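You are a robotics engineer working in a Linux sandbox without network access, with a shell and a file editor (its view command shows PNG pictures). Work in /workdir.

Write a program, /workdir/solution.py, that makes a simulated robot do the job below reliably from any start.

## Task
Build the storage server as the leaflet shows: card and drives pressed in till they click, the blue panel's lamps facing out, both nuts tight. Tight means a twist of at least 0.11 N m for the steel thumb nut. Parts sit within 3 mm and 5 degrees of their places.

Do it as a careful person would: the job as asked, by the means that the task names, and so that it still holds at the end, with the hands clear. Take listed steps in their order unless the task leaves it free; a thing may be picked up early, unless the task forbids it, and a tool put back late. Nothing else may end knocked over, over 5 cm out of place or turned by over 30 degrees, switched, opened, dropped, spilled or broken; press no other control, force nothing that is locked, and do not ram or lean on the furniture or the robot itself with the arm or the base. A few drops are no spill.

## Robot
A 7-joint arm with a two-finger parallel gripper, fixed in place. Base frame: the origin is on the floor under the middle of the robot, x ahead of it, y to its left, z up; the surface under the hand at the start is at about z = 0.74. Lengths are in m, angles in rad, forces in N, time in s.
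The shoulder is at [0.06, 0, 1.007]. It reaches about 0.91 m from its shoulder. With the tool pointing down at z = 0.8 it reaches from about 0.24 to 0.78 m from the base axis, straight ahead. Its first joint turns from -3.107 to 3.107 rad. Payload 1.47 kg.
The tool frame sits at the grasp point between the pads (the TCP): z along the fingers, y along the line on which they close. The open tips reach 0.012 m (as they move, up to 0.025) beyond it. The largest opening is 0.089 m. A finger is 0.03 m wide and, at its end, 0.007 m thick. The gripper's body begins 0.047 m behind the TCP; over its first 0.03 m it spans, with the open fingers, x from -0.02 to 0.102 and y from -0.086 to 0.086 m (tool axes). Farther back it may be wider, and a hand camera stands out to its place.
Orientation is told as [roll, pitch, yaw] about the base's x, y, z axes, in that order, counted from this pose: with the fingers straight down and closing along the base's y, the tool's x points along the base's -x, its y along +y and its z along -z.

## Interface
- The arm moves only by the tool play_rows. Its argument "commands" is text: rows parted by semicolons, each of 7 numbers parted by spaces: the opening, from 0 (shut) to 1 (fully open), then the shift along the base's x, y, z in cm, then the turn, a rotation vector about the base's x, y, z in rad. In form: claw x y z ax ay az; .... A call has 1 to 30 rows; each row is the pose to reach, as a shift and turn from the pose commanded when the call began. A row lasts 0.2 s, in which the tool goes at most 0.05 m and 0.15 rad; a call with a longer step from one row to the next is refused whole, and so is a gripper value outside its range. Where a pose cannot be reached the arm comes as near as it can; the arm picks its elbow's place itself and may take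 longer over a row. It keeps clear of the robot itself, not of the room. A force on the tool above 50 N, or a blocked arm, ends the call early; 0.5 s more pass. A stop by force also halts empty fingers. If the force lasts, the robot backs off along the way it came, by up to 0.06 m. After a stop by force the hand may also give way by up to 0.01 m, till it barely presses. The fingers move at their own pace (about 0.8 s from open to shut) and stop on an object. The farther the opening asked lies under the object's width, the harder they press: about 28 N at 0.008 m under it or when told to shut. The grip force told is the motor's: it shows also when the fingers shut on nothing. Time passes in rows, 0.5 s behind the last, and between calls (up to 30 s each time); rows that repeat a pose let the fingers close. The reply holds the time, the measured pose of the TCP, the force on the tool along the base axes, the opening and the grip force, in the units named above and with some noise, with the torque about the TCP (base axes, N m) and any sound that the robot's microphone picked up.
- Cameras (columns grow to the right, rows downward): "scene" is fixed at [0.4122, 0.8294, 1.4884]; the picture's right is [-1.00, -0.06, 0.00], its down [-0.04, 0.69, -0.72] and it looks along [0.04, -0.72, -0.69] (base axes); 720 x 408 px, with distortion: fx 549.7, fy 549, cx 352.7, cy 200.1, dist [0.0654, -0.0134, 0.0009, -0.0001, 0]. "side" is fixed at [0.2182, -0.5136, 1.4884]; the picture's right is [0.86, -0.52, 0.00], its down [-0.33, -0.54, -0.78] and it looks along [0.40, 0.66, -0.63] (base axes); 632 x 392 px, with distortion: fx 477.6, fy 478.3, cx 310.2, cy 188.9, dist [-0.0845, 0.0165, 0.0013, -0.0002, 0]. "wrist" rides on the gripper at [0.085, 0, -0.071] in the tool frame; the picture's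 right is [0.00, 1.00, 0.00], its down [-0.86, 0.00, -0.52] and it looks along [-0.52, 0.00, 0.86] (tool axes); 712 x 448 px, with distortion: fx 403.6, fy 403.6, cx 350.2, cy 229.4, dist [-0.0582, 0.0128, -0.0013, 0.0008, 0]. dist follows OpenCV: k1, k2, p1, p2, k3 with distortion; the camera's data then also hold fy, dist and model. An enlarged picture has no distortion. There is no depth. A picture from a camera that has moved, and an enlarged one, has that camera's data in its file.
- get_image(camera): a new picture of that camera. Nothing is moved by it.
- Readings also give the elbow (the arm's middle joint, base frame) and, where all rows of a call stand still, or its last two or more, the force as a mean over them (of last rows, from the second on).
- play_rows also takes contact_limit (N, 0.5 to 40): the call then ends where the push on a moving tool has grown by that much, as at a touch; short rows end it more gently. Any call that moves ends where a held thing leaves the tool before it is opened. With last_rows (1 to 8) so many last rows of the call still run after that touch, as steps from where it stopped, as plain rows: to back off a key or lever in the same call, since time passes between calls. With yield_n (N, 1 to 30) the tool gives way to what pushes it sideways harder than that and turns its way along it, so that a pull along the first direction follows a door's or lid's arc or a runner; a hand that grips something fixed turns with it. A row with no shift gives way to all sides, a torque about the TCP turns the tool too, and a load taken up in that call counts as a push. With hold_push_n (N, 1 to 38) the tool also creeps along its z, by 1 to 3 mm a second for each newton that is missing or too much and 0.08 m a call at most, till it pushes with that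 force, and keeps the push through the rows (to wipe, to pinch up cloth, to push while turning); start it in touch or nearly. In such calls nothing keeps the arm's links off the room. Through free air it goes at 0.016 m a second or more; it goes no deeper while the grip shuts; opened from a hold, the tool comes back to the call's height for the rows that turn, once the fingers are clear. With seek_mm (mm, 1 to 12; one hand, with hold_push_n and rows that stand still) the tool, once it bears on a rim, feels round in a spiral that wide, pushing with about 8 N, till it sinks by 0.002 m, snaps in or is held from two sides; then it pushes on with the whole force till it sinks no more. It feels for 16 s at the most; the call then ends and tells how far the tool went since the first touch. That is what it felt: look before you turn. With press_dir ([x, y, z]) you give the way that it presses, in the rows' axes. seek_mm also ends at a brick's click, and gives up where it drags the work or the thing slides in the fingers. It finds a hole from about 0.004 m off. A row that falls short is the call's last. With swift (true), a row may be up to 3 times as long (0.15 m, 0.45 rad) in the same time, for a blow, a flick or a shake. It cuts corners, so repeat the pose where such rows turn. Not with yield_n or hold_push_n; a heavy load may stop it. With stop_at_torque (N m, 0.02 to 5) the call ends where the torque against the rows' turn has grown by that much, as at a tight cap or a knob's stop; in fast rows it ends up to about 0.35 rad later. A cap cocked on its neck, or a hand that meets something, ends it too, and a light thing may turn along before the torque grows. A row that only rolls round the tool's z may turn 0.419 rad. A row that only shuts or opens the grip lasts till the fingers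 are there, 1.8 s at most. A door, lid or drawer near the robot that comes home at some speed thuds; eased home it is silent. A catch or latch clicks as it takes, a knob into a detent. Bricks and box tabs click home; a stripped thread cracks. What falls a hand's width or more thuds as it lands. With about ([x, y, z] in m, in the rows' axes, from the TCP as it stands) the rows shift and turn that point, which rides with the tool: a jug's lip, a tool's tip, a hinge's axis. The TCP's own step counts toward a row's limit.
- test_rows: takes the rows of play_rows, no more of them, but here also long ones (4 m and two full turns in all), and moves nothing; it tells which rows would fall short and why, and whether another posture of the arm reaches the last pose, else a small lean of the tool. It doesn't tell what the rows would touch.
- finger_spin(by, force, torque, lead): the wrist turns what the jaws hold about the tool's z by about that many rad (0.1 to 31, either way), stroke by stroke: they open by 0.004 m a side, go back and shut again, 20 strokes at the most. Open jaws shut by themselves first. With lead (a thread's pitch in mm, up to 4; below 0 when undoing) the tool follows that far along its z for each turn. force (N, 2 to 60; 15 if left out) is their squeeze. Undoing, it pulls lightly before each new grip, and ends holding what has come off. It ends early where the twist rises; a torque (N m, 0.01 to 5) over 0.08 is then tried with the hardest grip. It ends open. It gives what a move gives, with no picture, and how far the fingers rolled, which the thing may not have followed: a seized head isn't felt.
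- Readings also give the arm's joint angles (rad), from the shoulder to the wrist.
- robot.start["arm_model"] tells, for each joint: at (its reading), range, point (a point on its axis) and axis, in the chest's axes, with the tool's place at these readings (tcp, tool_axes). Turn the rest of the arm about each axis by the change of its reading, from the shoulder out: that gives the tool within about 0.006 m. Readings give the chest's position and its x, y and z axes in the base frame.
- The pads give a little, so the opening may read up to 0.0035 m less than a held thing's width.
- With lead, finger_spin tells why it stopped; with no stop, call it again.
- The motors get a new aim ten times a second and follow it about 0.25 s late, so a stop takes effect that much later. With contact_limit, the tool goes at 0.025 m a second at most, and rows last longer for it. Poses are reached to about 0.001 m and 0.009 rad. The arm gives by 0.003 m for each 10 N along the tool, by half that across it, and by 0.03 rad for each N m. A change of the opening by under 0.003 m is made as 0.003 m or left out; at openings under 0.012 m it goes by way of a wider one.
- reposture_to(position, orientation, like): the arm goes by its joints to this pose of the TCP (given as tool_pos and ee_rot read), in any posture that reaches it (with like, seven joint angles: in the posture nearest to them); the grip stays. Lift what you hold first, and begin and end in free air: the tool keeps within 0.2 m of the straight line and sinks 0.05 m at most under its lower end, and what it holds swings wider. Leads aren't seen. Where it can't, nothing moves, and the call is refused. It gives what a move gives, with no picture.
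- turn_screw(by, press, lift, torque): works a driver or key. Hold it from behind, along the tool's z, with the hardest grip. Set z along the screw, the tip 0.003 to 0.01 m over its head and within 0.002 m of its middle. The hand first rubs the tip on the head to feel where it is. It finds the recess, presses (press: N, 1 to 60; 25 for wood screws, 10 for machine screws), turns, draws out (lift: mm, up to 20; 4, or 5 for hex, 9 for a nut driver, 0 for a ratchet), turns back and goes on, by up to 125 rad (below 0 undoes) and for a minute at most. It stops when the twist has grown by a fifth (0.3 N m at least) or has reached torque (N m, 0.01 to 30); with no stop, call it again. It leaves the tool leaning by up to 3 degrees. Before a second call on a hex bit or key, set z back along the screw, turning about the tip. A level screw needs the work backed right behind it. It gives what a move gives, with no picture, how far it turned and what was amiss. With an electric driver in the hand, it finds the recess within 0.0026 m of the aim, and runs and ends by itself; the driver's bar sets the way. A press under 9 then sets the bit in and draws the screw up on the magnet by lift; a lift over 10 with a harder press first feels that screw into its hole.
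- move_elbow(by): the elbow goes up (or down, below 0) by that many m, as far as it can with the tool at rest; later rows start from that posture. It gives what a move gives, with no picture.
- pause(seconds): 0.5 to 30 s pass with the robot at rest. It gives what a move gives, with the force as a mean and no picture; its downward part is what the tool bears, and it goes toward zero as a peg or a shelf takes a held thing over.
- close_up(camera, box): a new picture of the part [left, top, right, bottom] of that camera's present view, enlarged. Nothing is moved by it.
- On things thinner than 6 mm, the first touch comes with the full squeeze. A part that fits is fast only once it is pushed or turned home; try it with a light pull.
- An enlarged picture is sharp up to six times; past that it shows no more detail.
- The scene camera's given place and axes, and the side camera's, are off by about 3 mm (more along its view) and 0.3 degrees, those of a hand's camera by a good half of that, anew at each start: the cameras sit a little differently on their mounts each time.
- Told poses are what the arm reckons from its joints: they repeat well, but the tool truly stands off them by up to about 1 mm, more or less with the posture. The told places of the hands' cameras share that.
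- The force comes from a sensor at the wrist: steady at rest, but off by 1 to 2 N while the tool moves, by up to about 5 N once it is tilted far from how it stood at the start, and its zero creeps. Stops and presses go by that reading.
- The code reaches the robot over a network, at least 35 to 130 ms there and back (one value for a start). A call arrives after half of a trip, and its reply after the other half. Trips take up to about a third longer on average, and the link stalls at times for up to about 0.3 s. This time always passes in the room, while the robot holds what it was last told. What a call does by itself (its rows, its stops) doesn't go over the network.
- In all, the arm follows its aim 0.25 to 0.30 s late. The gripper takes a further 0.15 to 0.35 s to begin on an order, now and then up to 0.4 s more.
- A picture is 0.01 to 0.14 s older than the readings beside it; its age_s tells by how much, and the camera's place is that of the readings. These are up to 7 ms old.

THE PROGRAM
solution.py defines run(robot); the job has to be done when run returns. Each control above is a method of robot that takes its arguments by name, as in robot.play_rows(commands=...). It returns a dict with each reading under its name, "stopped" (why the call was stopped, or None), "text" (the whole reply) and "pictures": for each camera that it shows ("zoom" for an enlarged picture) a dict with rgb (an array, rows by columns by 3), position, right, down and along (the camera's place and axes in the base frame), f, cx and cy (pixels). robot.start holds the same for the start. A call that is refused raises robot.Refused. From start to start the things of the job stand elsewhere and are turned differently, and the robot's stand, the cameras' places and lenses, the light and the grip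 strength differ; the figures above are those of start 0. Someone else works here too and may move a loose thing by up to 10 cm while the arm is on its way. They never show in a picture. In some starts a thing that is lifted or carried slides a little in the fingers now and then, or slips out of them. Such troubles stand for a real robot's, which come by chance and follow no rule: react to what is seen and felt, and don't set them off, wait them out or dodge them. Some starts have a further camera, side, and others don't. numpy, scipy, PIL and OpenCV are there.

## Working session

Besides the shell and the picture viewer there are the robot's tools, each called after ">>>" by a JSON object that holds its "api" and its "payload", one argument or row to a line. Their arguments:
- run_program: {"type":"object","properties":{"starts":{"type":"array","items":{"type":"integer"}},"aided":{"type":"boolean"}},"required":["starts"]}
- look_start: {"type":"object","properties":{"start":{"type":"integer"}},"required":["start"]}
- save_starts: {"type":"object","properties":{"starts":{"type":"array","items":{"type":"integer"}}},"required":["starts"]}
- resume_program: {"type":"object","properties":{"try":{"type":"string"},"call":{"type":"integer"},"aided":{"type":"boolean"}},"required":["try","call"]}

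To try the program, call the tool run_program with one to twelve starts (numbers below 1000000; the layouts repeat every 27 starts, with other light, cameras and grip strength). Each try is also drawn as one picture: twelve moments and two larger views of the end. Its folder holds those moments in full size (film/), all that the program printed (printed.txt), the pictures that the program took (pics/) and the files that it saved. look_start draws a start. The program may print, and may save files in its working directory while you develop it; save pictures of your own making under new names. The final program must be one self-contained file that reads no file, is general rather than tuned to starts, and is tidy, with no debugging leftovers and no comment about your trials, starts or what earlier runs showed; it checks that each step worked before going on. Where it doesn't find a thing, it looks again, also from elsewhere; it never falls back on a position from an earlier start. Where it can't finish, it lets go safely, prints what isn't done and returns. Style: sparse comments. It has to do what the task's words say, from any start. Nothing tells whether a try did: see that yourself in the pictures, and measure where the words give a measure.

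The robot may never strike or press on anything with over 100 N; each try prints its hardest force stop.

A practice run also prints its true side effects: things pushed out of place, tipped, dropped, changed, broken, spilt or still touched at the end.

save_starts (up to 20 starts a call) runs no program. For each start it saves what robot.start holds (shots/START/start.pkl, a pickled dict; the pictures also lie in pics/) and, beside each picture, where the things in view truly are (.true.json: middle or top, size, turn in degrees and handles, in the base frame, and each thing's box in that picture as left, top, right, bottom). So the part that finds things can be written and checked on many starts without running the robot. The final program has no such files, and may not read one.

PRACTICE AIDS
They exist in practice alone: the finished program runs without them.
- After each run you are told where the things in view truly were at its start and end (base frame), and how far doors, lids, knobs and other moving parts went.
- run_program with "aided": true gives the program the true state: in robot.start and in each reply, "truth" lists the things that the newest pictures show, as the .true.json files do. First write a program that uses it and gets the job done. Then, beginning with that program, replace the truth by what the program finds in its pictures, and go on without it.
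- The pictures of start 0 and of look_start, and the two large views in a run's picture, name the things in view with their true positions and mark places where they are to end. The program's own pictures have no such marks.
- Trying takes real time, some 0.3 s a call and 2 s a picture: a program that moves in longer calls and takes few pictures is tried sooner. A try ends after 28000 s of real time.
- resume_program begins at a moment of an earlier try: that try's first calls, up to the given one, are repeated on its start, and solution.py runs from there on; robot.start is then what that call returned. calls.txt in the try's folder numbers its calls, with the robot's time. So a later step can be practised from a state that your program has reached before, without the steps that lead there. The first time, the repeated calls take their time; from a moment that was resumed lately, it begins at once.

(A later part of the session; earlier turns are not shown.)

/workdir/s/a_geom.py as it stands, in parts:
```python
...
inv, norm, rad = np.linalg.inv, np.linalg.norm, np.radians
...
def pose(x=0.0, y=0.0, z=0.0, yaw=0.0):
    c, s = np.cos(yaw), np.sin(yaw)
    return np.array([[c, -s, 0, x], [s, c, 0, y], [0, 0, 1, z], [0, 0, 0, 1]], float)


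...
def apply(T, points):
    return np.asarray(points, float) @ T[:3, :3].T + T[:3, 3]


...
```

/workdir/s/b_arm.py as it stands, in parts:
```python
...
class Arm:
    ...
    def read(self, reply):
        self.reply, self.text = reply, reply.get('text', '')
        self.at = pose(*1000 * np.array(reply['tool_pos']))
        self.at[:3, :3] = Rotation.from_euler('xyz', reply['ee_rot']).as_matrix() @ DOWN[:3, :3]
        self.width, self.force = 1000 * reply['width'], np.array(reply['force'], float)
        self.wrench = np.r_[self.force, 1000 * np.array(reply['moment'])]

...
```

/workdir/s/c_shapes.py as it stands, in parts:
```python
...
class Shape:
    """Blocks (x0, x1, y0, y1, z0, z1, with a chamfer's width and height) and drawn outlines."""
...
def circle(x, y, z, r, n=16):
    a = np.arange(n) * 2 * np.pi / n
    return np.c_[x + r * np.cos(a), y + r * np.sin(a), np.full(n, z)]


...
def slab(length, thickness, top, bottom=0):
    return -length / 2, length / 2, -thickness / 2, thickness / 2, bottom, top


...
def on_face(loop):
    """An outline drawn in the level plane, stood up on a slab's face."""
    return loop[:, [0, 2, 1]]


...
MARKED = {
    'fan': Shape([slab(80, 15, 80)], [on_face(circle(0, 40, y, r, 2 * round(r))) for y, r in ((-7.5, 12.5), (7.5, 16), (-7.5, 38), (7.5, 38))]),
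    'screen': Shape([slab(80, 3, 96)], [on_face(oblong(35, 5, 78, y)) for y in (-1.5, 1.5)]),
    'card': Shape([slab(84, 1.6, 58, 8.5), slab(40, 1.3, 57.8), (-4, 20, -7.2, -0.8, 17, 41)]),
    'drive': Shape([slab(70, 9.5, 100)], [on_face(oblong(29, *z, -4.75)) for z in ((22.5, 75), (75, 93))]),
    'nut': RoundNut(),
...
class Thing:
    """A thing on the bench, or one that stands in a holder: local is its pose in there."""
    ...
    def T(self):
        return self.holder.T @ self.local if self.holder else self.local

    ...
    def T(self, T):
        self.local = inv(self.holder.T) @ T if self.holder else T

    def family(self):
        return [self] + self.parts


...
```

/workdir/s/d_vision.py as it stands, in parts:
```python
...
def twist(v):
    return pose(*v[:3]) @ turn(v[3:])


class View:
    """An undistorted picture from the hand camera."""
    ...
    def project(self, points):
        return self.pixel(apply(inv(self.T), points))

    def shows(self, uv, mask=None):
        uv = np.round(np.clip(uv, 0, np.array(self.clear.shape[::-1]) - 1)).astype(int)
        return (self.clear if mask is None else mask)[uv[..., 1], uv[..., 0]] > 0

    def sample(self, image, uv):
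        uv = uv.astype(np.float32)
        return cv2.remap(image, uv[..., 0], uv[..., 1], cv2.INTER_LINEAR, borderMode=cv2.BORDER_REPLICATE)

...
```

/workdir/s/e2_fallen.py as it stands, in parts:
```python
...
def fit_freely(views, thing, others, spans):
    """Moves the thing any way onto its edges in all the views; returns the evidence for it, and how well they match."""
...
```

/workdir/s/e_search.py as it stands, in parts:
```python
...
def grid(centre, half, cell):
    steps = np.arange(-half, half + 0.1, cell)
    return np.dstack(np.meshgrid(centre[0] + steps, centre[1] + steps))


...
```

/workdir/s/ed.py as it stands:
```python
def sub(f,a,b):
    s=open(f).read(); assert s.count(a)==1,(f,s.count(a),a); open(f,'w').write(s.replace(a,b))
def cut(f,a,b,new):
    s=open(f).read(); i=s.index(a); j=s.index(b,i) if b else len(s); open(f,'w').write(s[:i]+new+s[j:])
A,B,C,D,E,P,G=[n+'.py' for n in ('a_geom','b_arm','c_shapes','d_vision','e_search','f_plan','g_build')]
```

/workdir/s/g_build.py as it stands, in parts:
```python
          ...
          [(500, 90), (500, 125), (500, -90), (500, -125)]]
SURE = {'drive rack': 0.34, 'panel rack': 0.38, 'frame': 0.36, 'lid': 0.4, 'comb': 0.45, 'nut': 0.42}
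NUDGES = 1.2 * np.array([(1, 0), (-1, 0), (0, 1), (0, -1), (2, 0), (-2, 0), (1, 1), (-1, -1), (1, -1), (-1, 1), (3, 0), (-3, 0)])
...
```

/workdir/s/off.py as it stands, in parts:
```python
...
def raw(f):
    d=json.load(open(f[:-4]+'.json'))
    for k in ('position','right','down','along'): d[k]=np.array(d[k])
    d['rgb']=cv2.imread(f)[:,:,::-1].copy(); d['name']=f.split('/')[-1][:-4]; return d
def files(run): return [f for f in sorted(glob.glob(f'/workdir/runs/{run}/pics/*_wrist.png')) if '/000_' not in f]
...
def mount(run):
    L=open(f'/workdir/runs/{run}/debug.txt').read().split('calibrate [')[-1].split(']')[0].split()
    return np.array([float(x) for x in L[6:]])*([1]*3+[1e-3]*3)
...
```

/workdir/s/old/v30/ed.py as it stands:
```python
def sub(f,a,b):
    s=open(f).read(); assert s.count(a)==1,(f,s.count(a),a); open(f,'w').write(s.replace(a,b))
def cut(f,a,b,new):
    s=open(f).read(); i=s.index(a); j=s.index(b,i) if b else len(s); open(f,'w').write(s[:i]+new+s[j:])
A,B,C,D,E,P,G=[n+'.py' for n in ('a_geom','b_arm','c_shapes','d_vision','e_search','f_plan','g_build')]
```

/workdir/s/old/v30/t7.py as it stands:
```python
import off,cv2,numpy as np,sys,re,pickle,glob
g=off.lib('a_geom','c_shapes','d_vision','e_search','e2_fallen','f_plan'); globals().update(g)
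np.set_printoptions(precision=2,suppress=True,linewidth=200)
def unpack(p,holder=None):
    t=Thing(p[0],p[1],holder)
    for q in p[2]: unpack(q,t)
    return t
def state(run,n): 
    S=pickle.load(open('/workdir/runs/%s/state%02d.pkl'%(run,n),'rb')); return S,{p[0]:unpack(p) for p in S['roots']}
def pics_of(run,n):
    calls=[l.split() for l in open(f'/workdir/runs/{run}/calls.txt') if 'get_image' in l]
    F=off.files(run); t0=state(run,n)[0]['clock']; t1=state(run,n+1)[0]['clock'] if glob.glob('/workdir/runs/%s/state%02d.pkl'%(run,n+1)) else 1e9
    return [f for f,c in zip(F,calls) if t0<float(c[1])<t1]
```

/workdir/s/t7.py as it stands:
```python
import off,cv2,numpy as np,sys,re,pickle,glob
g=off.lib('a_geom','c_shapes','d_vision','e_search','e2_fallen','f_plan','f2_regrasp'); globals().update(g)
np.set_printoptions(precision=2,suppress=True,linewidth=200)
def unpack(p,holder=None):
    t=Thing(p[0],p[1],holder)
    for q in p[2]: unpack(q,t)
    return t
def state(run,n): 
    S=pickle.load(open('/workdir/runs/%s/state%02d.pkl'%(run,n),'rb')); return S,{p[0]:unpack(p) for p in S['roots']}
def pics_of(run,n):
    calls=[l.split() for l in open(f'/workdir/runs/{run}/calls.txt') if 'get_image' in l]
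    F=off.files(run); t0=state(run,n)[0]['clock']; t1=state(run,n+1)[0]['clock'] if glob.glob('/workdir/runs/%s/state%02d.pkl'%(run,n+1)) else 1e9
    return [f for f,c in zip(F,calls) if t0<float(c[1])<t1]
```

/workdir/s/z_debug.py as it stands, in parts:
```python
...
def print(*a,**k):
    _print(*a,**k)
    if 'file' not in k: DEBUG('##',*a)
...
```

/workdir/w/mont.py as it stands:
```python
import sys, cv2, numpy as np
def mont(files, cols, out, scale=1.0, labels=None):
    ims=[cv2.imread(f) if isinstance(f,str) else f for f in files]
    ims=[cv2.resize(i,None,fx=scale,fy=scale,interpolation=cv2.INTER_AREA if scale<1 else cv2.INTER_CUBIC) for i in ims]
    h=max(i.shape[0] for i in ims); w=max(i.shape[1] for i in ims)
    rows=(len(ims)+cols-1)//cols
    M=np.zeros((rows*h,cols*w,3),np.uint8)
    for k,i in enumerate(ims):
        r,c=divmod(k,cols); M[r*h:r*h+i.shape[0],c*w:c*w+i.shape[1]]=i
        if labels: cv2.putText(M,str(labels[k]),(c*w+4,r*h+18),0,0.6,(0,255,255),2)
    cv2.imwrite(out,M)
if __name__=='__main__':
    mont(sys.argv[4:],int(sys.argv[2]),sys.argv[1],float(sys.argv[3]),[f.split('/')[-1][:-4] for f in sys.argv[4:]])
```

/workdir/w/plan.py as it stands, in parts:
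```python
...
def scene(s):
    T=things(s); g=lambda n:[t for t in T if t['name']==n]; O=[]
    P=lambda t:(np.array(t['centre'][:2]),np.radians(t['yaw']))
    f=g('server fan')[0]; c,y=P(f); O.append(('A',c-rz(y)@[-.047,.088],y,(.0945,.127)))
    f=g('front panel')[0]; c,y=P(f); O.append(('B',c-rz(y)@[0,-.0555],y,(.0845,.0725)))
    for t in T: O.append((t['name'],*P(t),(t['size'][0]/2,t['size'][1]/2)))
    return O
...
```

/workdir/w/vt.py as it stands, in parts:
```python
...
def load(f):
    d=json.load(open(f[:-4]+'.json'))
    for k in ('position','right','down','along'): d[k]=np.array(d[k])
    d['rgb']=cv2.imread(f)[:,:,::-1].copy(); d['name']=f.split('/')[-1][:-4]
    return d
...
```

```bash
cd /workdir; ls runs | tail -12; cat s/off.py s/dr.py; for s in 6 18; do grep -nE "^(==|plan|confirm|##|dropped|   !!| grip|fallen)" runs/039_start$s/debug.txt | head -14 | cut -c1-260; ls runs/039_start$s/pics | grep zoom | head -9 | tr '\n' ' '; done
```

```text
037_start1
037_start16
037_start19
037_start22
037_start5
037_start8
037_start9
038_start167
039_start13
039_start18
039_start4
039_start6
import sys,glob,json,numpy as np,cv2
sys.path.insert(0,'/workdir/w')
from mont import mont
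import lay
def raw(f):
    d=json.load(open(f[:-4]+'.json'))
    for k in ('position','right','down','along'): d[k]=np.array(d[k])
    d['rgb']=cv2.imread(f)[:,:,::-1].copy(); d['name']=f.split('/')[-1][:-4]; return d
def files(run): return [f for f in sorted(glob.glob(f'/workdir/runs/{run}/pics/*_wrist.png')) if '/000_' not in f]
SETS=[d.split('/')[-1] for d in sorted(glob.glob('/workdir/runs/01[56]_*'))]
def truth(run):
    s=int(run.split('start')[1])%27; T=lay.things(s); g=lambda n:[t for t in T if t['name']==n]
    P=lambda t:(np.array(t['centre'][:2])*1000,np.radians(t['yaw'])); o={}
    c,y=P(g('server fan')[0]); o['A']=(c-lay.rz(y)@[-47,88],y)
    c,y=P(g('front panel')[0]); o['B']=(c-lay.rz(y)@[0,-55.5],y)
    for k,n in (('frame','server frame'),('lid','server lid'),('comb','drive comb')):
        if g(n): o[k]=P(g(n)[0])
    o['nuts']=[P(t)[0] for t in g('steel thumb nut')]
    return o
def lib(*names):
    g={'__name__':'sol'}
    for n in names: exec(compile(open('/workdir/s/'+n+'.py').read(),n,'exec'),g)
    return g
def overlay(g,view,things,others=(),scale=1.3,im=None,col=(0,0,255)):
    if im is None: im=cv2.resize((255*((view.rgb[:,:,::-1]*(0.6+0.4*view.clear[...,None]))/255.)**0.7).astype(np.uint8),None,fx=scale,fy=scale,interpolation=cv2.INTER_CUBIC)
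    P,n=g['edge_points'](view,things,[t for t in others if t not in things])
    for u,v in (view.project(P)+.5)*scale-.5: cv2.circle(im,(int(u*8),int(v*8)),5,col,-1,cv2.LINE_AA,3)
    return im
def mount(run):
    L=open(f'/workdir/runs/{run}/debug.txt').read().split('calibrate [')[-1].split(']')[0].split()
    return np.array([float(x) for x in L[6:]])*([1]*3+[1e-3]*3)
def bench(run): return 740+float(open(f'/workdir/runs/{run}/debug.txt').read().split('bench rise')[1].split()[0])
def sights(run):
    "(slot index, label, picture file, following lines) for each sight after the calibration"
    L=[l.rstrip() for l in open(f'/workdir/runs/{run}/debug.txt')]; F=files(run); out=[]; n=-1
    # walk backwards: every picture late in the run belongs to one 'sight frame/rack' line
    idx=[i for i,l in enumerate(L) if l.startswith('  sight')]
    slot={}
    for i,l in enumerate(L):
        n+=l.startswith('=='); slot[i]=n
    return L,F,idx,slot
exec(open('t7.py').read())
def unview(d):
    v=View.__new__(View); v.__dict__.update(d); v.rgb=cv2.imdecode(d['rgb'],1); v.clear=np.unpackbits(d['clear'])[:v.rgb.size//3].reshape(v.rgb.shape[:2]); v.colours=None
    v.tone=cv2.GaussianBlur(np.sqrt(v.rgb.astype(np.float32)+4)*16,(0,0),0.6); return v
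def cases(pat='028_*'):
    for f in sorted(glob.glob('/workdir/runs/%s/drops.pkl'%pat)):
        for i,c in enumerate(pickle.load(open(f,'rb'))):
            c['name']='%s.%d'%(f.split('/')[-2][9:],i)
            for k in ('views','close','zoom'):
                if k in c: c[k]=[unview(d) for d in c[k]]
            c['things']=[t for p in c['roots'] for t in unpack(p).family()]; yield c
14:== fan 81.0
18: grip drive 9.3 27.8 [-0.   0.5 -0.1] [2. 0. 1.] [-0.1  0.3  0. ] slack 134 [0.11 0.47]
21: grip fan 14.8 28.1 [-0.3  0.1  0.2] [ 3.  2. -2.] [ 0.1 -0.1  0.2] slack 12 [-0.11  2.06]
22:dropped fan row 16 of 29
23:## the fan slipped out of the fingers
24:fallen fan [601. 174. 739.] [(0.62, ([704., 143., 747.])), (0.62, ([704., 143., 747.])), (0.62, ([704., 143., 747.])), (0.62, ([704., 143., 747.]))]
25:confirm [(0.49, ([-0.01,  1.  , -0.01])), (0.49, ([-0.01,  1.  ,  0.01])), (0.49, ([ 0.01,  1.  , -0.01])), (0.49, ([0.01, 1.  , 0.01]))] [686.2 106.7 747.4]
29:plan 69 80.0 tool [-0.16  0.08 -0.98] (([  0. ,   1. ,  -0. , 746.8]), ([[ -0.15,   0.09,  -0.98],
31: grip fan 80.0 28.0 [-0.2 -0.3 -0.5] [-1. -1.  3.] [-0.2 -0.5  2.4] slack 47 [-0.18  0.45]
32:fallen fan [375. 448. 739.] [(0.62, ([395., 483., 748.])), (0.62, ([395., 483., 748.])), (0.62, ([395., 483., 748.])), (0.62, ([395., 483., 748.]))]
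33:confirm [(0.5, ([-0.,  1., -0.])), (0.5, ([-0.,  1.,  0.])), (0.5, ([ 0.,  1., -0.])), (0.5, ([0., 1., 0.]))] [375.1 448.5 748.1]
35:plan 17 80.0 tool [ 0.38  0.67 -0.64] (([  0. ,   0. ,   1. , 739.3]), ([[ -0.64,  -0.  ,  -0.77],
37: grip fan 80.0 27.8 [ 0.4 -0.3 -0.4] [-2.  4. -1.] [ 0.4 -0.2  2.5] slack 306 [-1.93 -1.44]
38:   !! 270.6 ['out of reach, approached as far as the arm can: row 13 (row 13: joint 1 at its end (1 is at the shoulder); short by 0.001 m and 0.105 rad)'] [380. 447. 988.] w 80.0
080_zoom.json 080_zoom.png 082_zoom.json 082_zoom.png 084_zoom.json 084_zoom.png 113_zoom.json 113_zoom.png 115_zoom.json 14:== fan 79.1
20: grip nut 16.8 27.8 [-0.3 -0.5  0.4] [-2.  2. -0.] [ 0.3 -0.2  0. ] slack 216 [0.35 1.37]
23: grip drive 9.2 27.1 [0.1 0.2 0.4] [-0. -2. -1.] [ 0.4 -0.8  0.2] slack 89 [0.36 0.65]
26: grip fan 14.9 27.9 [-0.2 -0.3  0.1] [ 2. -0. -1.] [ 0.1 -0.3  0.5] slack 13 [ 0.52 -0.78]
27:dropped fan row 14 of 18
28:## the fan slipped out of the fingers
29:fallen fan [665. 163. 740.] [(0.52, ([662., 179., 771.])), (0.52, ([662., 179., 771.])), (0.52, ([675., 126., 788.])), (0.52, ([675., 126., 788.]))]
30:confirm [(0.5, ([-0.47, -0.  ,  0.88])), (0.5, ([ 0.88, -0.  ,  0.47])), (0.5, ([-0.88, -0.  , -0.47])), (0.5, ([ 0.47, -0.  , -0.88]))] [666.3 160.3 807. ]
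34:plan 12 15.0 tool [-0.03  0.14 -0.99] (([  0. ,   0. ,   1. , 739.7]), ([[ -0.3 ,   0.17,  -0.94],
36: grip fan 14.9 28.2 [ 0.3 -0.3 -0. ] [-2. -0.  2.] [0.9 0.  0. ] slack 88 [-0.  -1.7]
37:fallen fan [328. 511. 740.] [(0.51, ([327., 512., 740.])), (0.51, ([327., 512., 740.])), (0.51, ([327., 512., 740.])), (0.51, ([327., 512., 740.]))]
38:confirm [(0.44, ([0., 0., 1.])), (0.44, ([ 1.,  0., -0.])), (0.44, ([-1.,  0.,  0.])), (0.44, ([-0.,  0., -1.]))] [327.2 512.  780.4]
40:plan 4 15 tool [-0. -0. -1.] None
41: grip fan 15.2 28.1 [ 0.   0.2 -0. ] [ 1. -1.  1.] [ 0.9 -0.1  0. ] slack 140 [0.15 1.67]
097_zoom.json 097_zoom.png 099_zoom.json 099_zoom.png 101_zoom.json 101_zoom.png 129_zoom.json 129_zoom.png 131_zoom.json 
```

```bash
cd /workdir; python3 w/mont.py s/m1.png 3 0.7 runs/039_start6/pics/{080,082,084}_zoom.png runs/039_start18/pics/{129,131,133}_zoom.png; python3 - <<'E'
import json,glob
d=json.load(open(glob.glob('/workdir/shots/6/pics/*scene.true.json')[0]))
for t in (d if isinstance(d,list) else d['things']):
    if 'fan' in t['name'] or 'screen' in t['name']: print(t)
E
ls runs/039_start6; cat runs/039_start6/printed.txt | head -30
```

```text
{'name': 'server fan', 'centre': [0.71, 0.311, 0.788], 'size': [0.08, 0.015, 0.08], 'yaw': -94.0, 'tilt': 0, 'foot_top_z': [0.748, 0.828], 'box': [132, 267, 182, 328]}
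{'name': 'dust screen', 'centre': [0.704, 0.217, 0.796], 'size': [0.08, 0.003, 0.096], 'yaw': -94.0, 'tilt': 0, 'foot_top_z': [0.748, 0.844], 'box': [169, 220, 211, 280]}
calls.txt
debug.txt
film
film.png
located.pkl
pics
printed.txt
solution.py
state00.pkl
state01.pkl
state02.pkl
state03.pkl
the fan slipped out of the fingers
the fan slipped out of the fingers
the fan slipped out of the fingers
OK fan
the screen slipped out of the fingers
OK screen
the card slipped out of the fingers
OK card
the drive slipped out of the fingers
OK drive
the server is built
END 4 1398.6[ WARN:0@0.066] global loadsave.cpp:275 findDecoder imread_('runs/039_start18/pics/133_zoom.png'): can't open/read file: check file path/integrity
Traceback (most recent call last):
  File "/workdir/w/mont.py", line 13, in <module>
    mont(sys.argv[4:],int(sys.argv[2]),sys.argv[1],float(sys.argv[3]),[f.split('/')[-1][:-4] for f in sys.argv[4:]])
    ~~~~^^^^^^^^^^^^^^^^^^^^^^^^^^^^^^^^^^^^^^^^^^^^^^^^^^^^^^^^^^^^^^^^^^^^^^^^^^^^^^^^^^^^^^^^^^^^^^^^^^^^^^^^^^^^
  File "/workdir/w/mont.py", line 4, in mont
    ims=[cv2.resize(i,None,fx=scale,fy=scale,interpolation=cv2.INTER_AREA if scale<1 else cv2.INTER_CUBIC) for i in ims]
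         ~~~~~~~~~~^^^^^^^^^^^^^^^^^^^^^^^^^^^^^^^^^^^^^^^^^^^^^^^^^^^^^^^^^^^^^^^^^^^^^^^^^^^^^^^^^^^^^^^
cv2.error: OpenCV(4.12.0) /io/opencv/modules/imgproc/src/resize.cpp:4208: error: (-215:Assertion failed) !ssize.empty() in function 'resize'
```

View /workdir/s/m1.png

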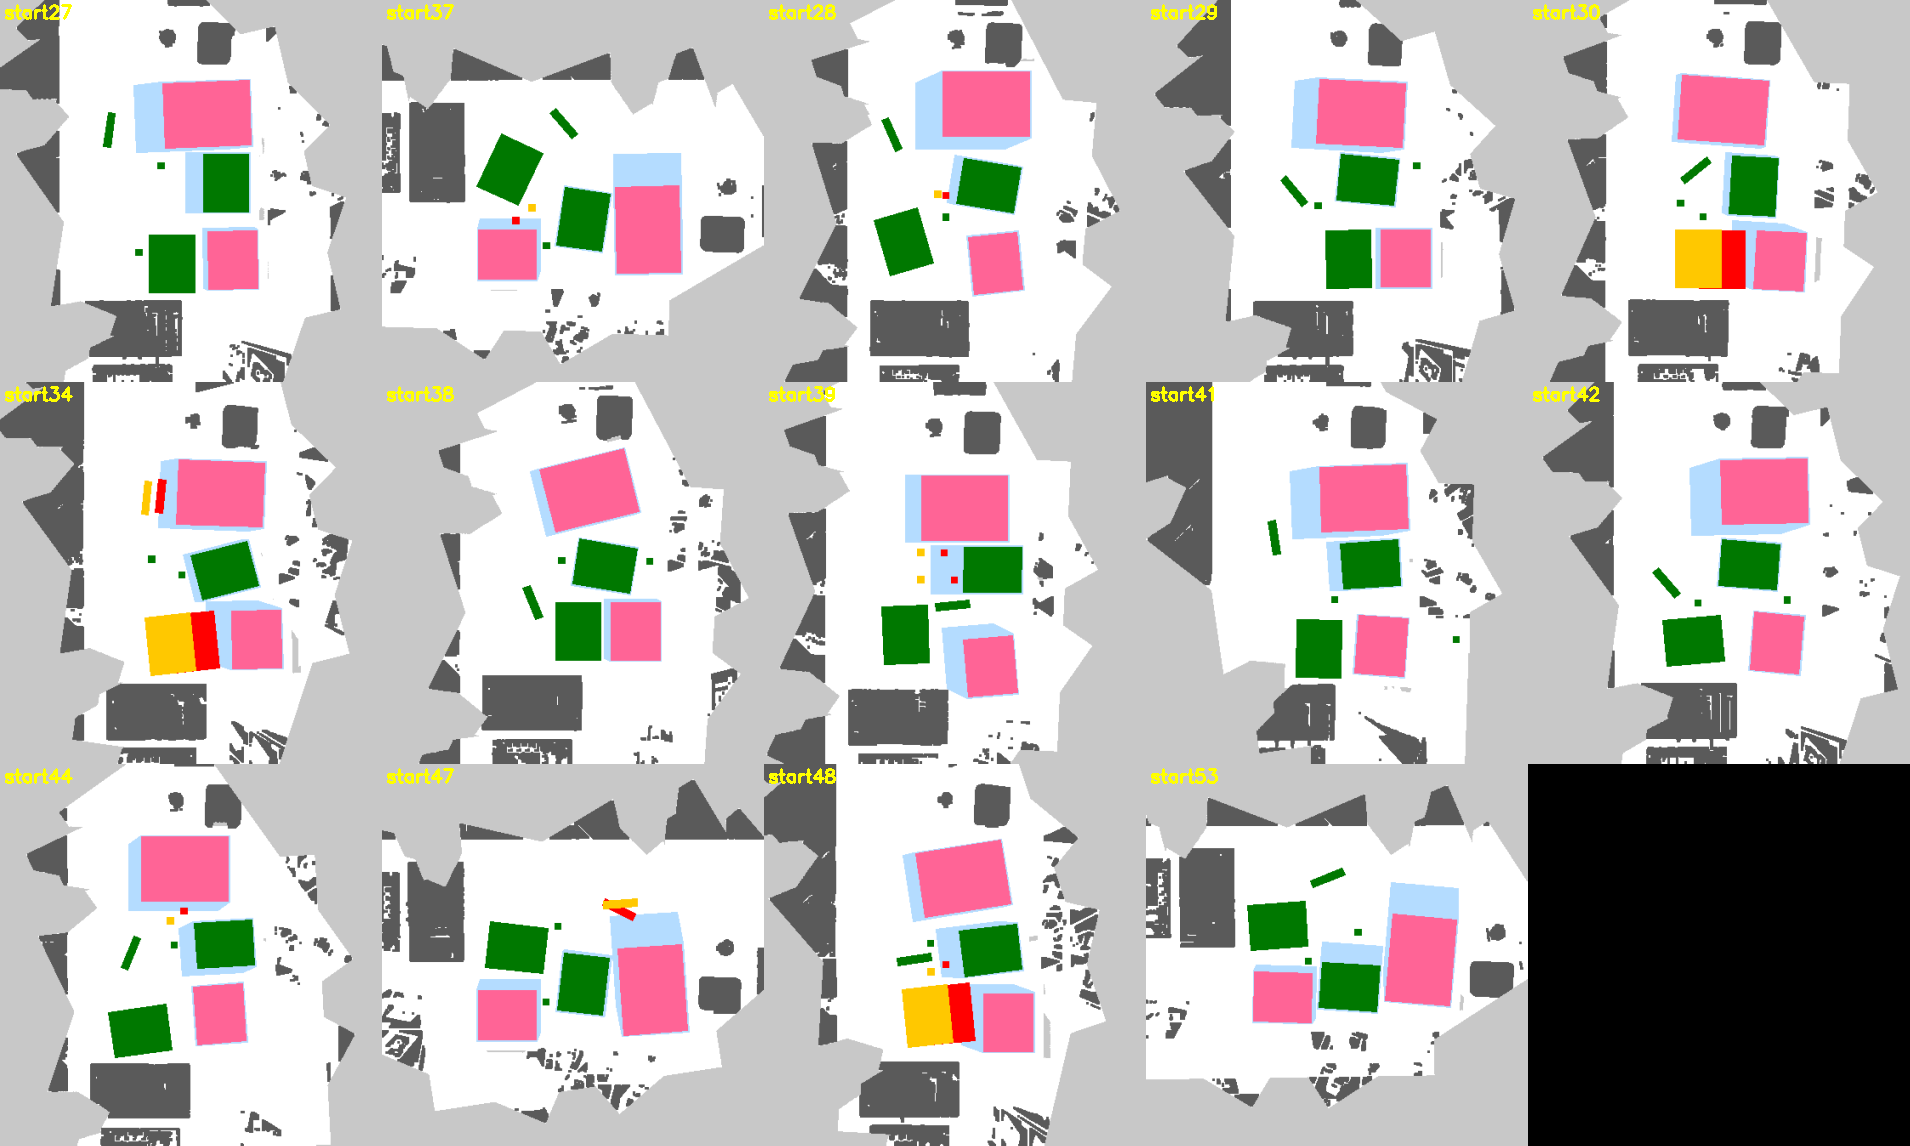

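```bash
cd /workdir; ls runs/039_start18/pics | grep png | tr '\n' ' ' | cut -c1-900; python3 w/mont.py s/m1.png 3 0.65 runs/039_start6/pics/{080,082,084}_zoom.png runs/039_start18/pics/{097,099,131}_zoom.png
```

```text
000_scene.png 000_side.png 000_wrist.png 005_wrist.png 007_wrist.png 010_wrist.png 012_wrist.png 015_wrist.png 018_wrist.png 020_wrist.png 023_wrist.png 025_wrist.png 036_wrist.png 040_wrist.png 056_wrist.png 071_wrist.png 085_wrist.png 088_wrist.png 090_wrist.png 092_wrist.png 094_wrist.png 097_zoom.png 099_zoom.png 101_zoom.png 118_wrist.png 120_wrist.png 122_wrist.png 125_wrist.png 127_wrist.png 129_zoom.png 131_zoom.png 134_zoom.png 145_wrist.png 149_wrist.png 167_wrist.png 178_wrist.png 180_wrist.png 183_wrist.png 185_wrist.png 187_wrist.png 189_zoom.png 192_zoom.png 194_zoom.png 198_wrist.png 211_wrist.png 222_wrist.png 224_wrist.png 226_wrist.png 228_wrist.png 231_wrist.png 233_zoom.png 235_zoom.png 237_zoom.png 252_wrist.png 254_wrist.png 256_wrist.png 258_wrist.png 260_wrist.png 262_zoom.png 264_zoom.png 266_zoom.png 276_wrist.png 279_wrist.png 296_wrist.png 307_wrist.png 309_wr
```

View /workdir/s/m1.png

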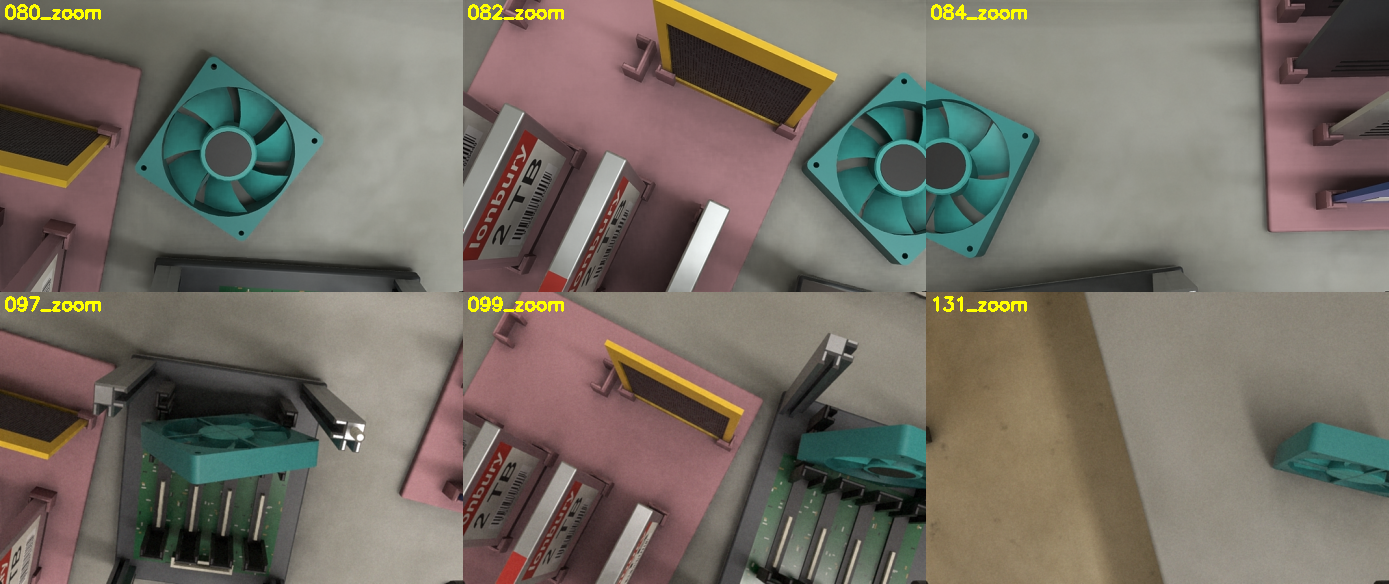

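```bash
cd /workdir/s; mkdir -p old/v40; cp *.py old/v40/; cat t7.py | head -20; cat > t19.py <<'E'
exec(open('t7.py').read())
import pickle
def vw(run,n):
    v=View(raw('/workdir/runs/%s/pics/%03d_zoom.png'%(run,n)),89); v.T=v.told@twist(mount(run)); return v
for run in ('039_start4','039_start6','039_start13','039_start18'):
    log=pickle.load(open('/workdir/runs/%s/located.pkl'%run,'rb')); Z=sorted(int(f.split('/')[-1][:3]) for f in glob.glob('/workdir/runs/%s/pics/*_zoom.png'%run))
    for i,(kind,T,roots,*_) in enumerate(log):
        if kind!='fan': break
        views=[vw(run,n) for n in Z[3*i:3*i+3]]; things=[t for p in roots for t in unpack(p).family()]
        out=[]
        for rings in (((-7.5,12.5),(7.5,16),(-7.5,38),(7.5,38)),((-7.5,12.5),(-7.5,16),(7.5,16),(-7.5,38),(7.5,38)),((-7.5,12.5),(-7.5,38),(7.5,38))):
            MARKED['fan']=Shape([slab(80,15,80)],[on_face(circle(0,40,y,r,2*round(r))) for y,r in rings])
            e=[]
            for flip in (0,np.pi):
                t=Thing('fan',T@pose(yaw=flip)); t.fallen=True; e.append(round(fit_freely(views,t,things,(5,3,2))[0],1))
            out.append(e)
        print(run,i,T[2,:3].round(2),out)
E
python3 t19.py
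```

```text
import off,cv2,numpy as np,sys,re,pickle,glob
g=off.lib('a_geom','c_shapes','d_vision','e_search','e2_fallen','f_plan','f2_regrasp'); globals().update(g)
np.set_printoptions(precision=2,suppress=True,linewidth=200)
def unpack(p,holder=None):
    t=Thing(p[0],p[1],holder)
    for q in p[2]: unpack(q,t)
    return t
def state(run,n): 
    S=pickle.load(open('/workdir/runs/%s/state%02d.pkl'%(run,n),'rb')); return S,{p[0]:unpack(p) for p in S['roots']}
def pics_of(run,n):
    calls=[l.split() for l in open(f'/workdir/runs/{run}/calls.txt') if 'get_image' in l]
    F=off.files(run); t0=state(run,n)[0]['clock']; t1=state(run,n+1)[0]['clock'] if glob.glob('/workdir/runs/%s/state%02d.pkl'%(run,n+1)) else 1e9
    return [f for f,c in zip(F,calls) if t0<float(c[1])<t1]Traceback (most recent call last):
  File "/workdir/s/t19.py", line 9, in <module>
    views=[vw(run,n) for n in Z[3*i:3*i+3]]; things=[t for p in roots for t in unpack(p).family()]
           ~~^^^^^^^
  File "/workdir/s/t19.py", line 4, in vw
    v=View(raw('/workdir/runs/%s/pics/%03d_zoom.png'%(run,n)),89); v.T=v.told@twist(mount(run)); return v
           ^^^
NameError: name 'raw' is not defined. Did you mean: 'rad'?
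```

```bash
cd /workdir/s; sed -i 's/View(raw/View(off.raw/; s/twist(mount(run))/twist(off.mount(run))/' t19.py; python3 t19.py
```

```text
039_start4 0 [ 0.01  1.   -0.01] [[np.float64(105.4), np.float64(83.4)], [np.float64(105.4), np.float64(94.3)], [np.float64(97.2), np.float64(83.4)]]
039_start6 0 [-0.01  1.   -0.01] [[np.float64(133.6), np.float64(92.9)], [np.float64(133.6), np.float64(117.0)], [np.float64(108.6), np.float64(92.9)]]
039_start6 1 [-0.  1. -0.] [[np.float64(134.6), np.float64(99.9)], [np.float64(134.6), np.float64(117.9)], [np.float64(117.3), np.float64(99.9)]]
039_start6 2 [-0.01  1.    0.  ] [[np.float64(133.4), np.float64(97.2)], [np.float64(133.4), np.float64(117.7)], [np.float64(113.4), np.float64(97.2)]]
039_start6 3 [-0.  0.  1.] [[np.float64(124.8), np.float64(111.7)], [np.float64(121.5), np.float64(123.1)], [np.float64(113.5), np.float64(115.7)]]
039_start6 4 [-0.  1.  0.] [[np.float64(137.5), np.float64(99.0)], [np.float64(137.5), np.float64(121.1)], [np.float64(115.6), np.float64(99.0)]]
039_start6 5 [1.   0.01 0.  ] [[np.float64(172.8), np.float64(160.7)], [np.float64(173.1), np.float64(177.8)], [np.float64(158.7), np.float64(160.6)]]
039_start6 6 [ 0.01 -0.    1.  ] [[np.float64(143.3), np.float64(120.4)], [np.float64(144.7), np.float64(136.4)], [np.float64(127.9), np.float64(119.3)]]
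039_start13 0 [-0.  0.  1.] [[np.float64(76.3), np.float64(61.7)], [np.float64(76.3), np.float64(73.1)], [np.float64(68.2), np.float64(63.3)]]
039_start13 1 [0. 0. 1.] [[np.float64(89.3), np.float64(79.3)], [np.float64(89.6), np.float64(86.9)], [np.float64(82.4), np.float64(77.9)]]
039_start18 0 [-0.47 -0.    0.88] [[np.float64(130.5), np.float64(125.3)], [np.float64(135.8), np.float64(132.0)], [np.float64(124.1), np.float64(121.7)]]
039_start18 1 [0. 0. 1.] [[np.float64(96.3), np.float64(89.9)], [np.float64(96.4), np.float64(91.6)], [np.float64(94.2), np.float64(90.4)]]
```

```bash
cd /workdir/s; cat > t20.py <<'E'
exec(open('t7.py').read())
import pickle
def vw(run,n):
    v=View(off.raw('/workdir/runs/%s/pics/%03d_zoom.png'%(run,n)),89); v.T=v.told@twist(off.mount(run)); return v
ims=[]
for run,idx in (('039_start4',[0]),('039_start6',[0,3,5,6]),('039_start18',[0])):
    log=pickle.load(open('/workdir/runs/%s/located.pkl'%run,'rb')); Z=sorted(int(f.split('/')[-1][:3]) for f in glob.glob('/workdir/runs/%s/pics/*_zoom.png'%run))
    for i in idx:
        T=log[i][1]
        for n in Z[3*i:3*i+2]:
            v=vw(run,n); s=np.sign(apply(inv(T),v.T[:3,3])[1]); g2=grid((0,40),45,0.3)
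            P=apply(T,np.dstack([g2[...,0],0*g2[...,0]+7.5*s,g2[...,1]]))
            im=v.sample(v.rgb,v.project(P))[::-1,:,::-1].copy(); im=(255*(im/255)**0.7).astype(np.uint8)
            for r in (12.5,16,38): cv2.ellipse(im,(150,150),(int(r/.3),)*2,0,0,40,(0,0,255),1)
            cv2.putText(im,'%s %d %d'%(run[9:],i,s),(3,15),0,.5,(0,255,255)); ims.append(im)
cv2.imwrite('m1.png',np.vstack([np.hstack(ims[:6]),np.hstack(ims[6:12])]))
E
python3 t20.py
```

```text
(no output)
```

View /workdir/s/m1.png

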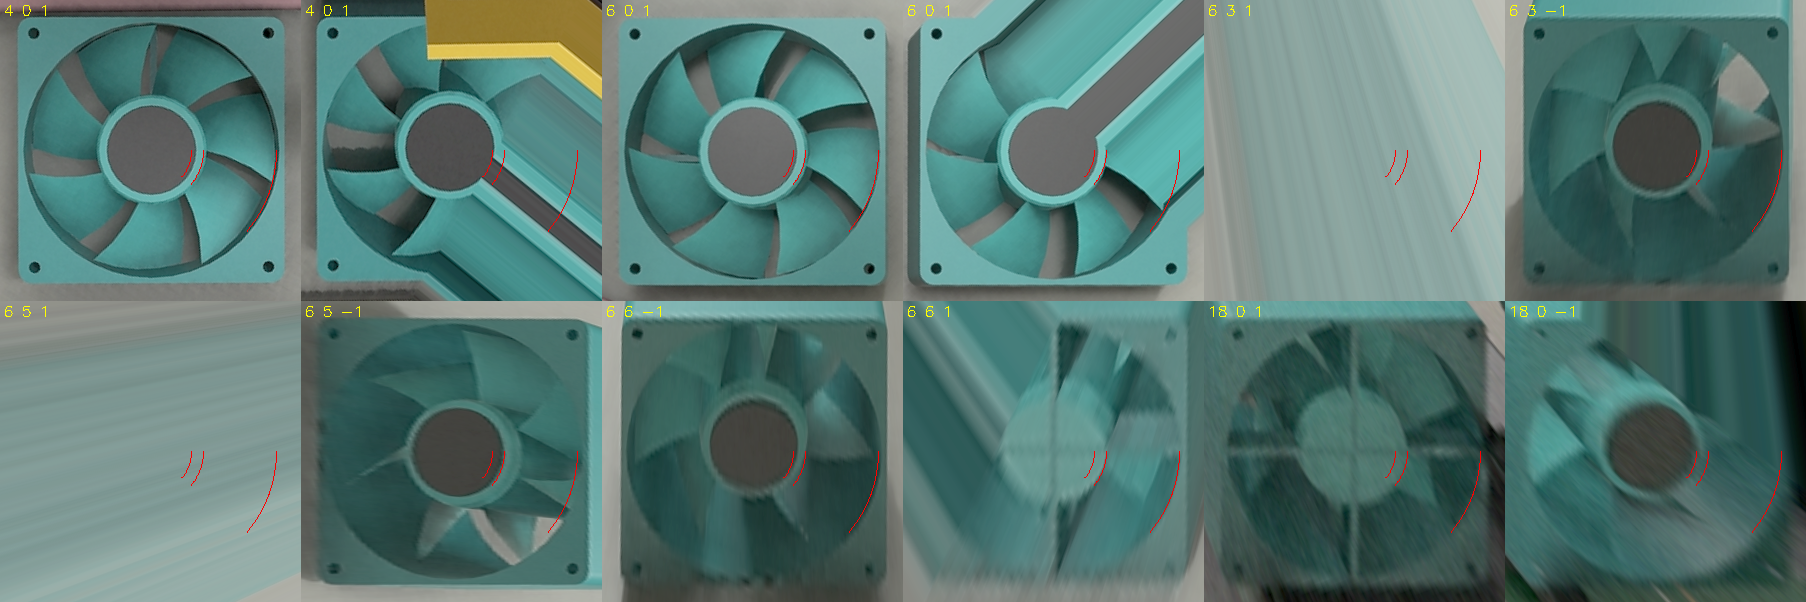

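```bash
cd /workdir/s; cat > t21.py <<'E'
exec(open('t7.py').read())
ims=[]
for run in ('039_start4','039_start6','039_start13'):
    S,R=state(run,0); fan=[t for t in R['drive rack'].parts if t.kind=='fan'][0]; T=fan.T; c=[]
    for f in off.files(run)[:9]:
        v=View(off.raw(f),89); v.T=v.told@twist(off.mount(run)); e=apply(inv(T),v.T[:3,3]); 
        if v.shows(v.project(fan.middle)): c.append((e[1]/norm(e),v))
    c.sort(key=lambda x:x[0])
    for k,v in (c[0],c[-1]):
        s=np.sign(k); g2=grid((0,40),45,0.3); P=apply(T,np.dstack([g2[...,0],0*g2[...,0]+7.5*s,g2[...,1]]))
        im=v.sample(v.rgb,v.project(P))[::-1,:,::-1].copy(); im=(255*(im/255)**0.7).astype(np.uint8)
        cv2.putText(im,'%s %.2f'%(run[9:],k),(3,15),0,.5,(0,255,255)); ims.append(im)
cv2.imwrite('m1.png',cv2.resize(np.hstack(ims),None,fx=.6,fy=.6))
E
python3 t21.py
```

```text
(no output)
```

View /workdir/s/m1.png

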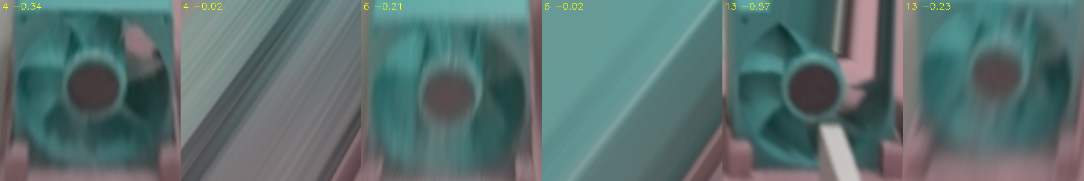

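```bash
cd /workdir/s; python3 - <<'E'
exec(open('ed.py').read())
sub(C,"for y, r in ((-7.5, 12.5), (7.5, 16), (-7.5, 38), (7.5, 38))]),","for y, r in ((-7.5, 13.3), (-7.5, 38), (7.5, 38))]),")
s=open('t19.py').read()
s=s.replace("(((-7.5,12.5),(7.5,16),(-7.5,38),(7.5,38)),((-7.5,12.5),(-7.5,16),(7.5,16),(-7.5,38),(7.5,38)),((-7.5,12.5),(-7.5,38),(7.5,38)))","(((-7.5,13.3),(-7.5,38),(7.5,38)),((-7.5,13.3),(-7.5,16),(7.5,16),(-7.5,38),(7.5,38)),((-7.5,13.0),(-7.5,38),(7.5,38)))").replace("e.append(round(fit_freely(views,t,things,(5,3,2))[0],1))","e.append(round(float(fit_freely(views,t,things,(5,3,2))[0]),1))")
open('t19.py','w').write(s)
E
python3 t19.py
```

```text
039_start4 0 [ 0.01  1.   -0.01] [[97.2, 108.8], [105.4, 117.2], [97.2, 90.3]]
039_start6 0 [-0.01  1.   -0.01] [[108.6, 121.7], [133.6, 146.1], [108.6, 106.3]]
039_start6 1 [-0.  1. -0.] [[117.3, 132.6], [134.6, 149.3], [117.3, 112.5]]
039_start6 2 [-0.01  1.    0.  ] [[113.4, 126.5], [133.4, 145.6], [113.4, 111.5]]
039_start6 3 [-0.  0.  1.] [[112.5, 117.5], [119.4, 125.4], [113.0, 117.0]]
039_start6 4 [-0.  1.  0.] [[115.6, 131.6], [137.5, 153.0], [115.6, 112.4]]
039_start6 5 [1.   0.01 0.  ] [[157.0, 161.4], [174.4, 179.0], [157.2, 161.3]]
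039_start6 6 [ 0.01 -0.    1.  ] [[127.4, 120.1], [143.9, 136.7], [128.5, 118.2]]
039_start13 0 [-0.  0.  1.] [[69.0, 63.4], [81.4, 74.7], [69.1, 63.2]]
039_start13 1 [0. 0. 1.] [[82.0, 77.9], [89.2, 85.7], [81.4, 77.8]]
039_start18 0 [-0.47 -0.    0.88] [[121.1, 119.5], [134.0, 130.4], [121.7, 119.6]]
039_start18 1 [0. 0. 1.] [[92.9, 91.4], [94.8, 92.4], [93.8, 90.8]]
```

```bash
cd /workdir/s; cat > t20.py <<'E'
exec(open('t7.py').read())
import pickle
def vw(run,n):
    v=View(off.raw('/workdir/runs/%s/pics/%03d_zoom.png'%(run,n)),89); v.T=v.told@twist(off.mount(run)); return v
def unroll(v,T,y=-7):
    a,r=np.meshgrid(rad(np.arange(0,360,0.3)),np.arange(40,14,-0.25))
    P=apply(T,np.dstack([r*np.cos(a),0*r+y,40+r*np.sin(a)])); im=v.sample(v.rgb,v.project(P))[:,:,::-1].copy(); im=(255*(im/255)**0.7).astype(np.uint8)
    for d in range(0,360,30): cv2.putText(im,'|%d'%d,(int(d/.3)-1,12),0,.4,(0,255,255))
    return im
ims=[]
for run,i,ks in (('039_start4',0,(0,1,2)),('039_start6',0,(0,))):
    log=pickle.load(open('/workdir/runs/%s/located.pkl'%run,'rb')); Z=sorted(int(f.split('/')[-1][:3]) for f in glob.glob('/workdir/runs/%s/pics/*_zoom.png'%run))
    for k in ks: ims.append(unroll(vw(run,Z[3*i+k]),log[i][1]@pose(yaw=np.pi)))
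for run in ('039_start4','039_start13'):
    S,R=state(run,0); fan=[t for t in R['drive rack'].parts if t.kind=='fan'][0]; T=fan.T; c=[]
    for f in off.files(run)[:9]:
        v=View(off.raw(f),89); v.T=v.told@twist(off.mount(run)); e=apply(inv(T),v.T[:3,3]); 
        if v.shows(v.project(fan.middle)): c.append((e[1]/norm(e),v))
    c.sort(key=lambda x:x[0]); t=Thing('fan',T); t.fallen=True; fit_freely([c[0][1]],t,[],(3,2)); ims.append(unroll(c[0][1],t.T))
cv2.imwrite('m1.png',np.vstack(ims))
E
python3 t20.py
```

```text
(no output)
```

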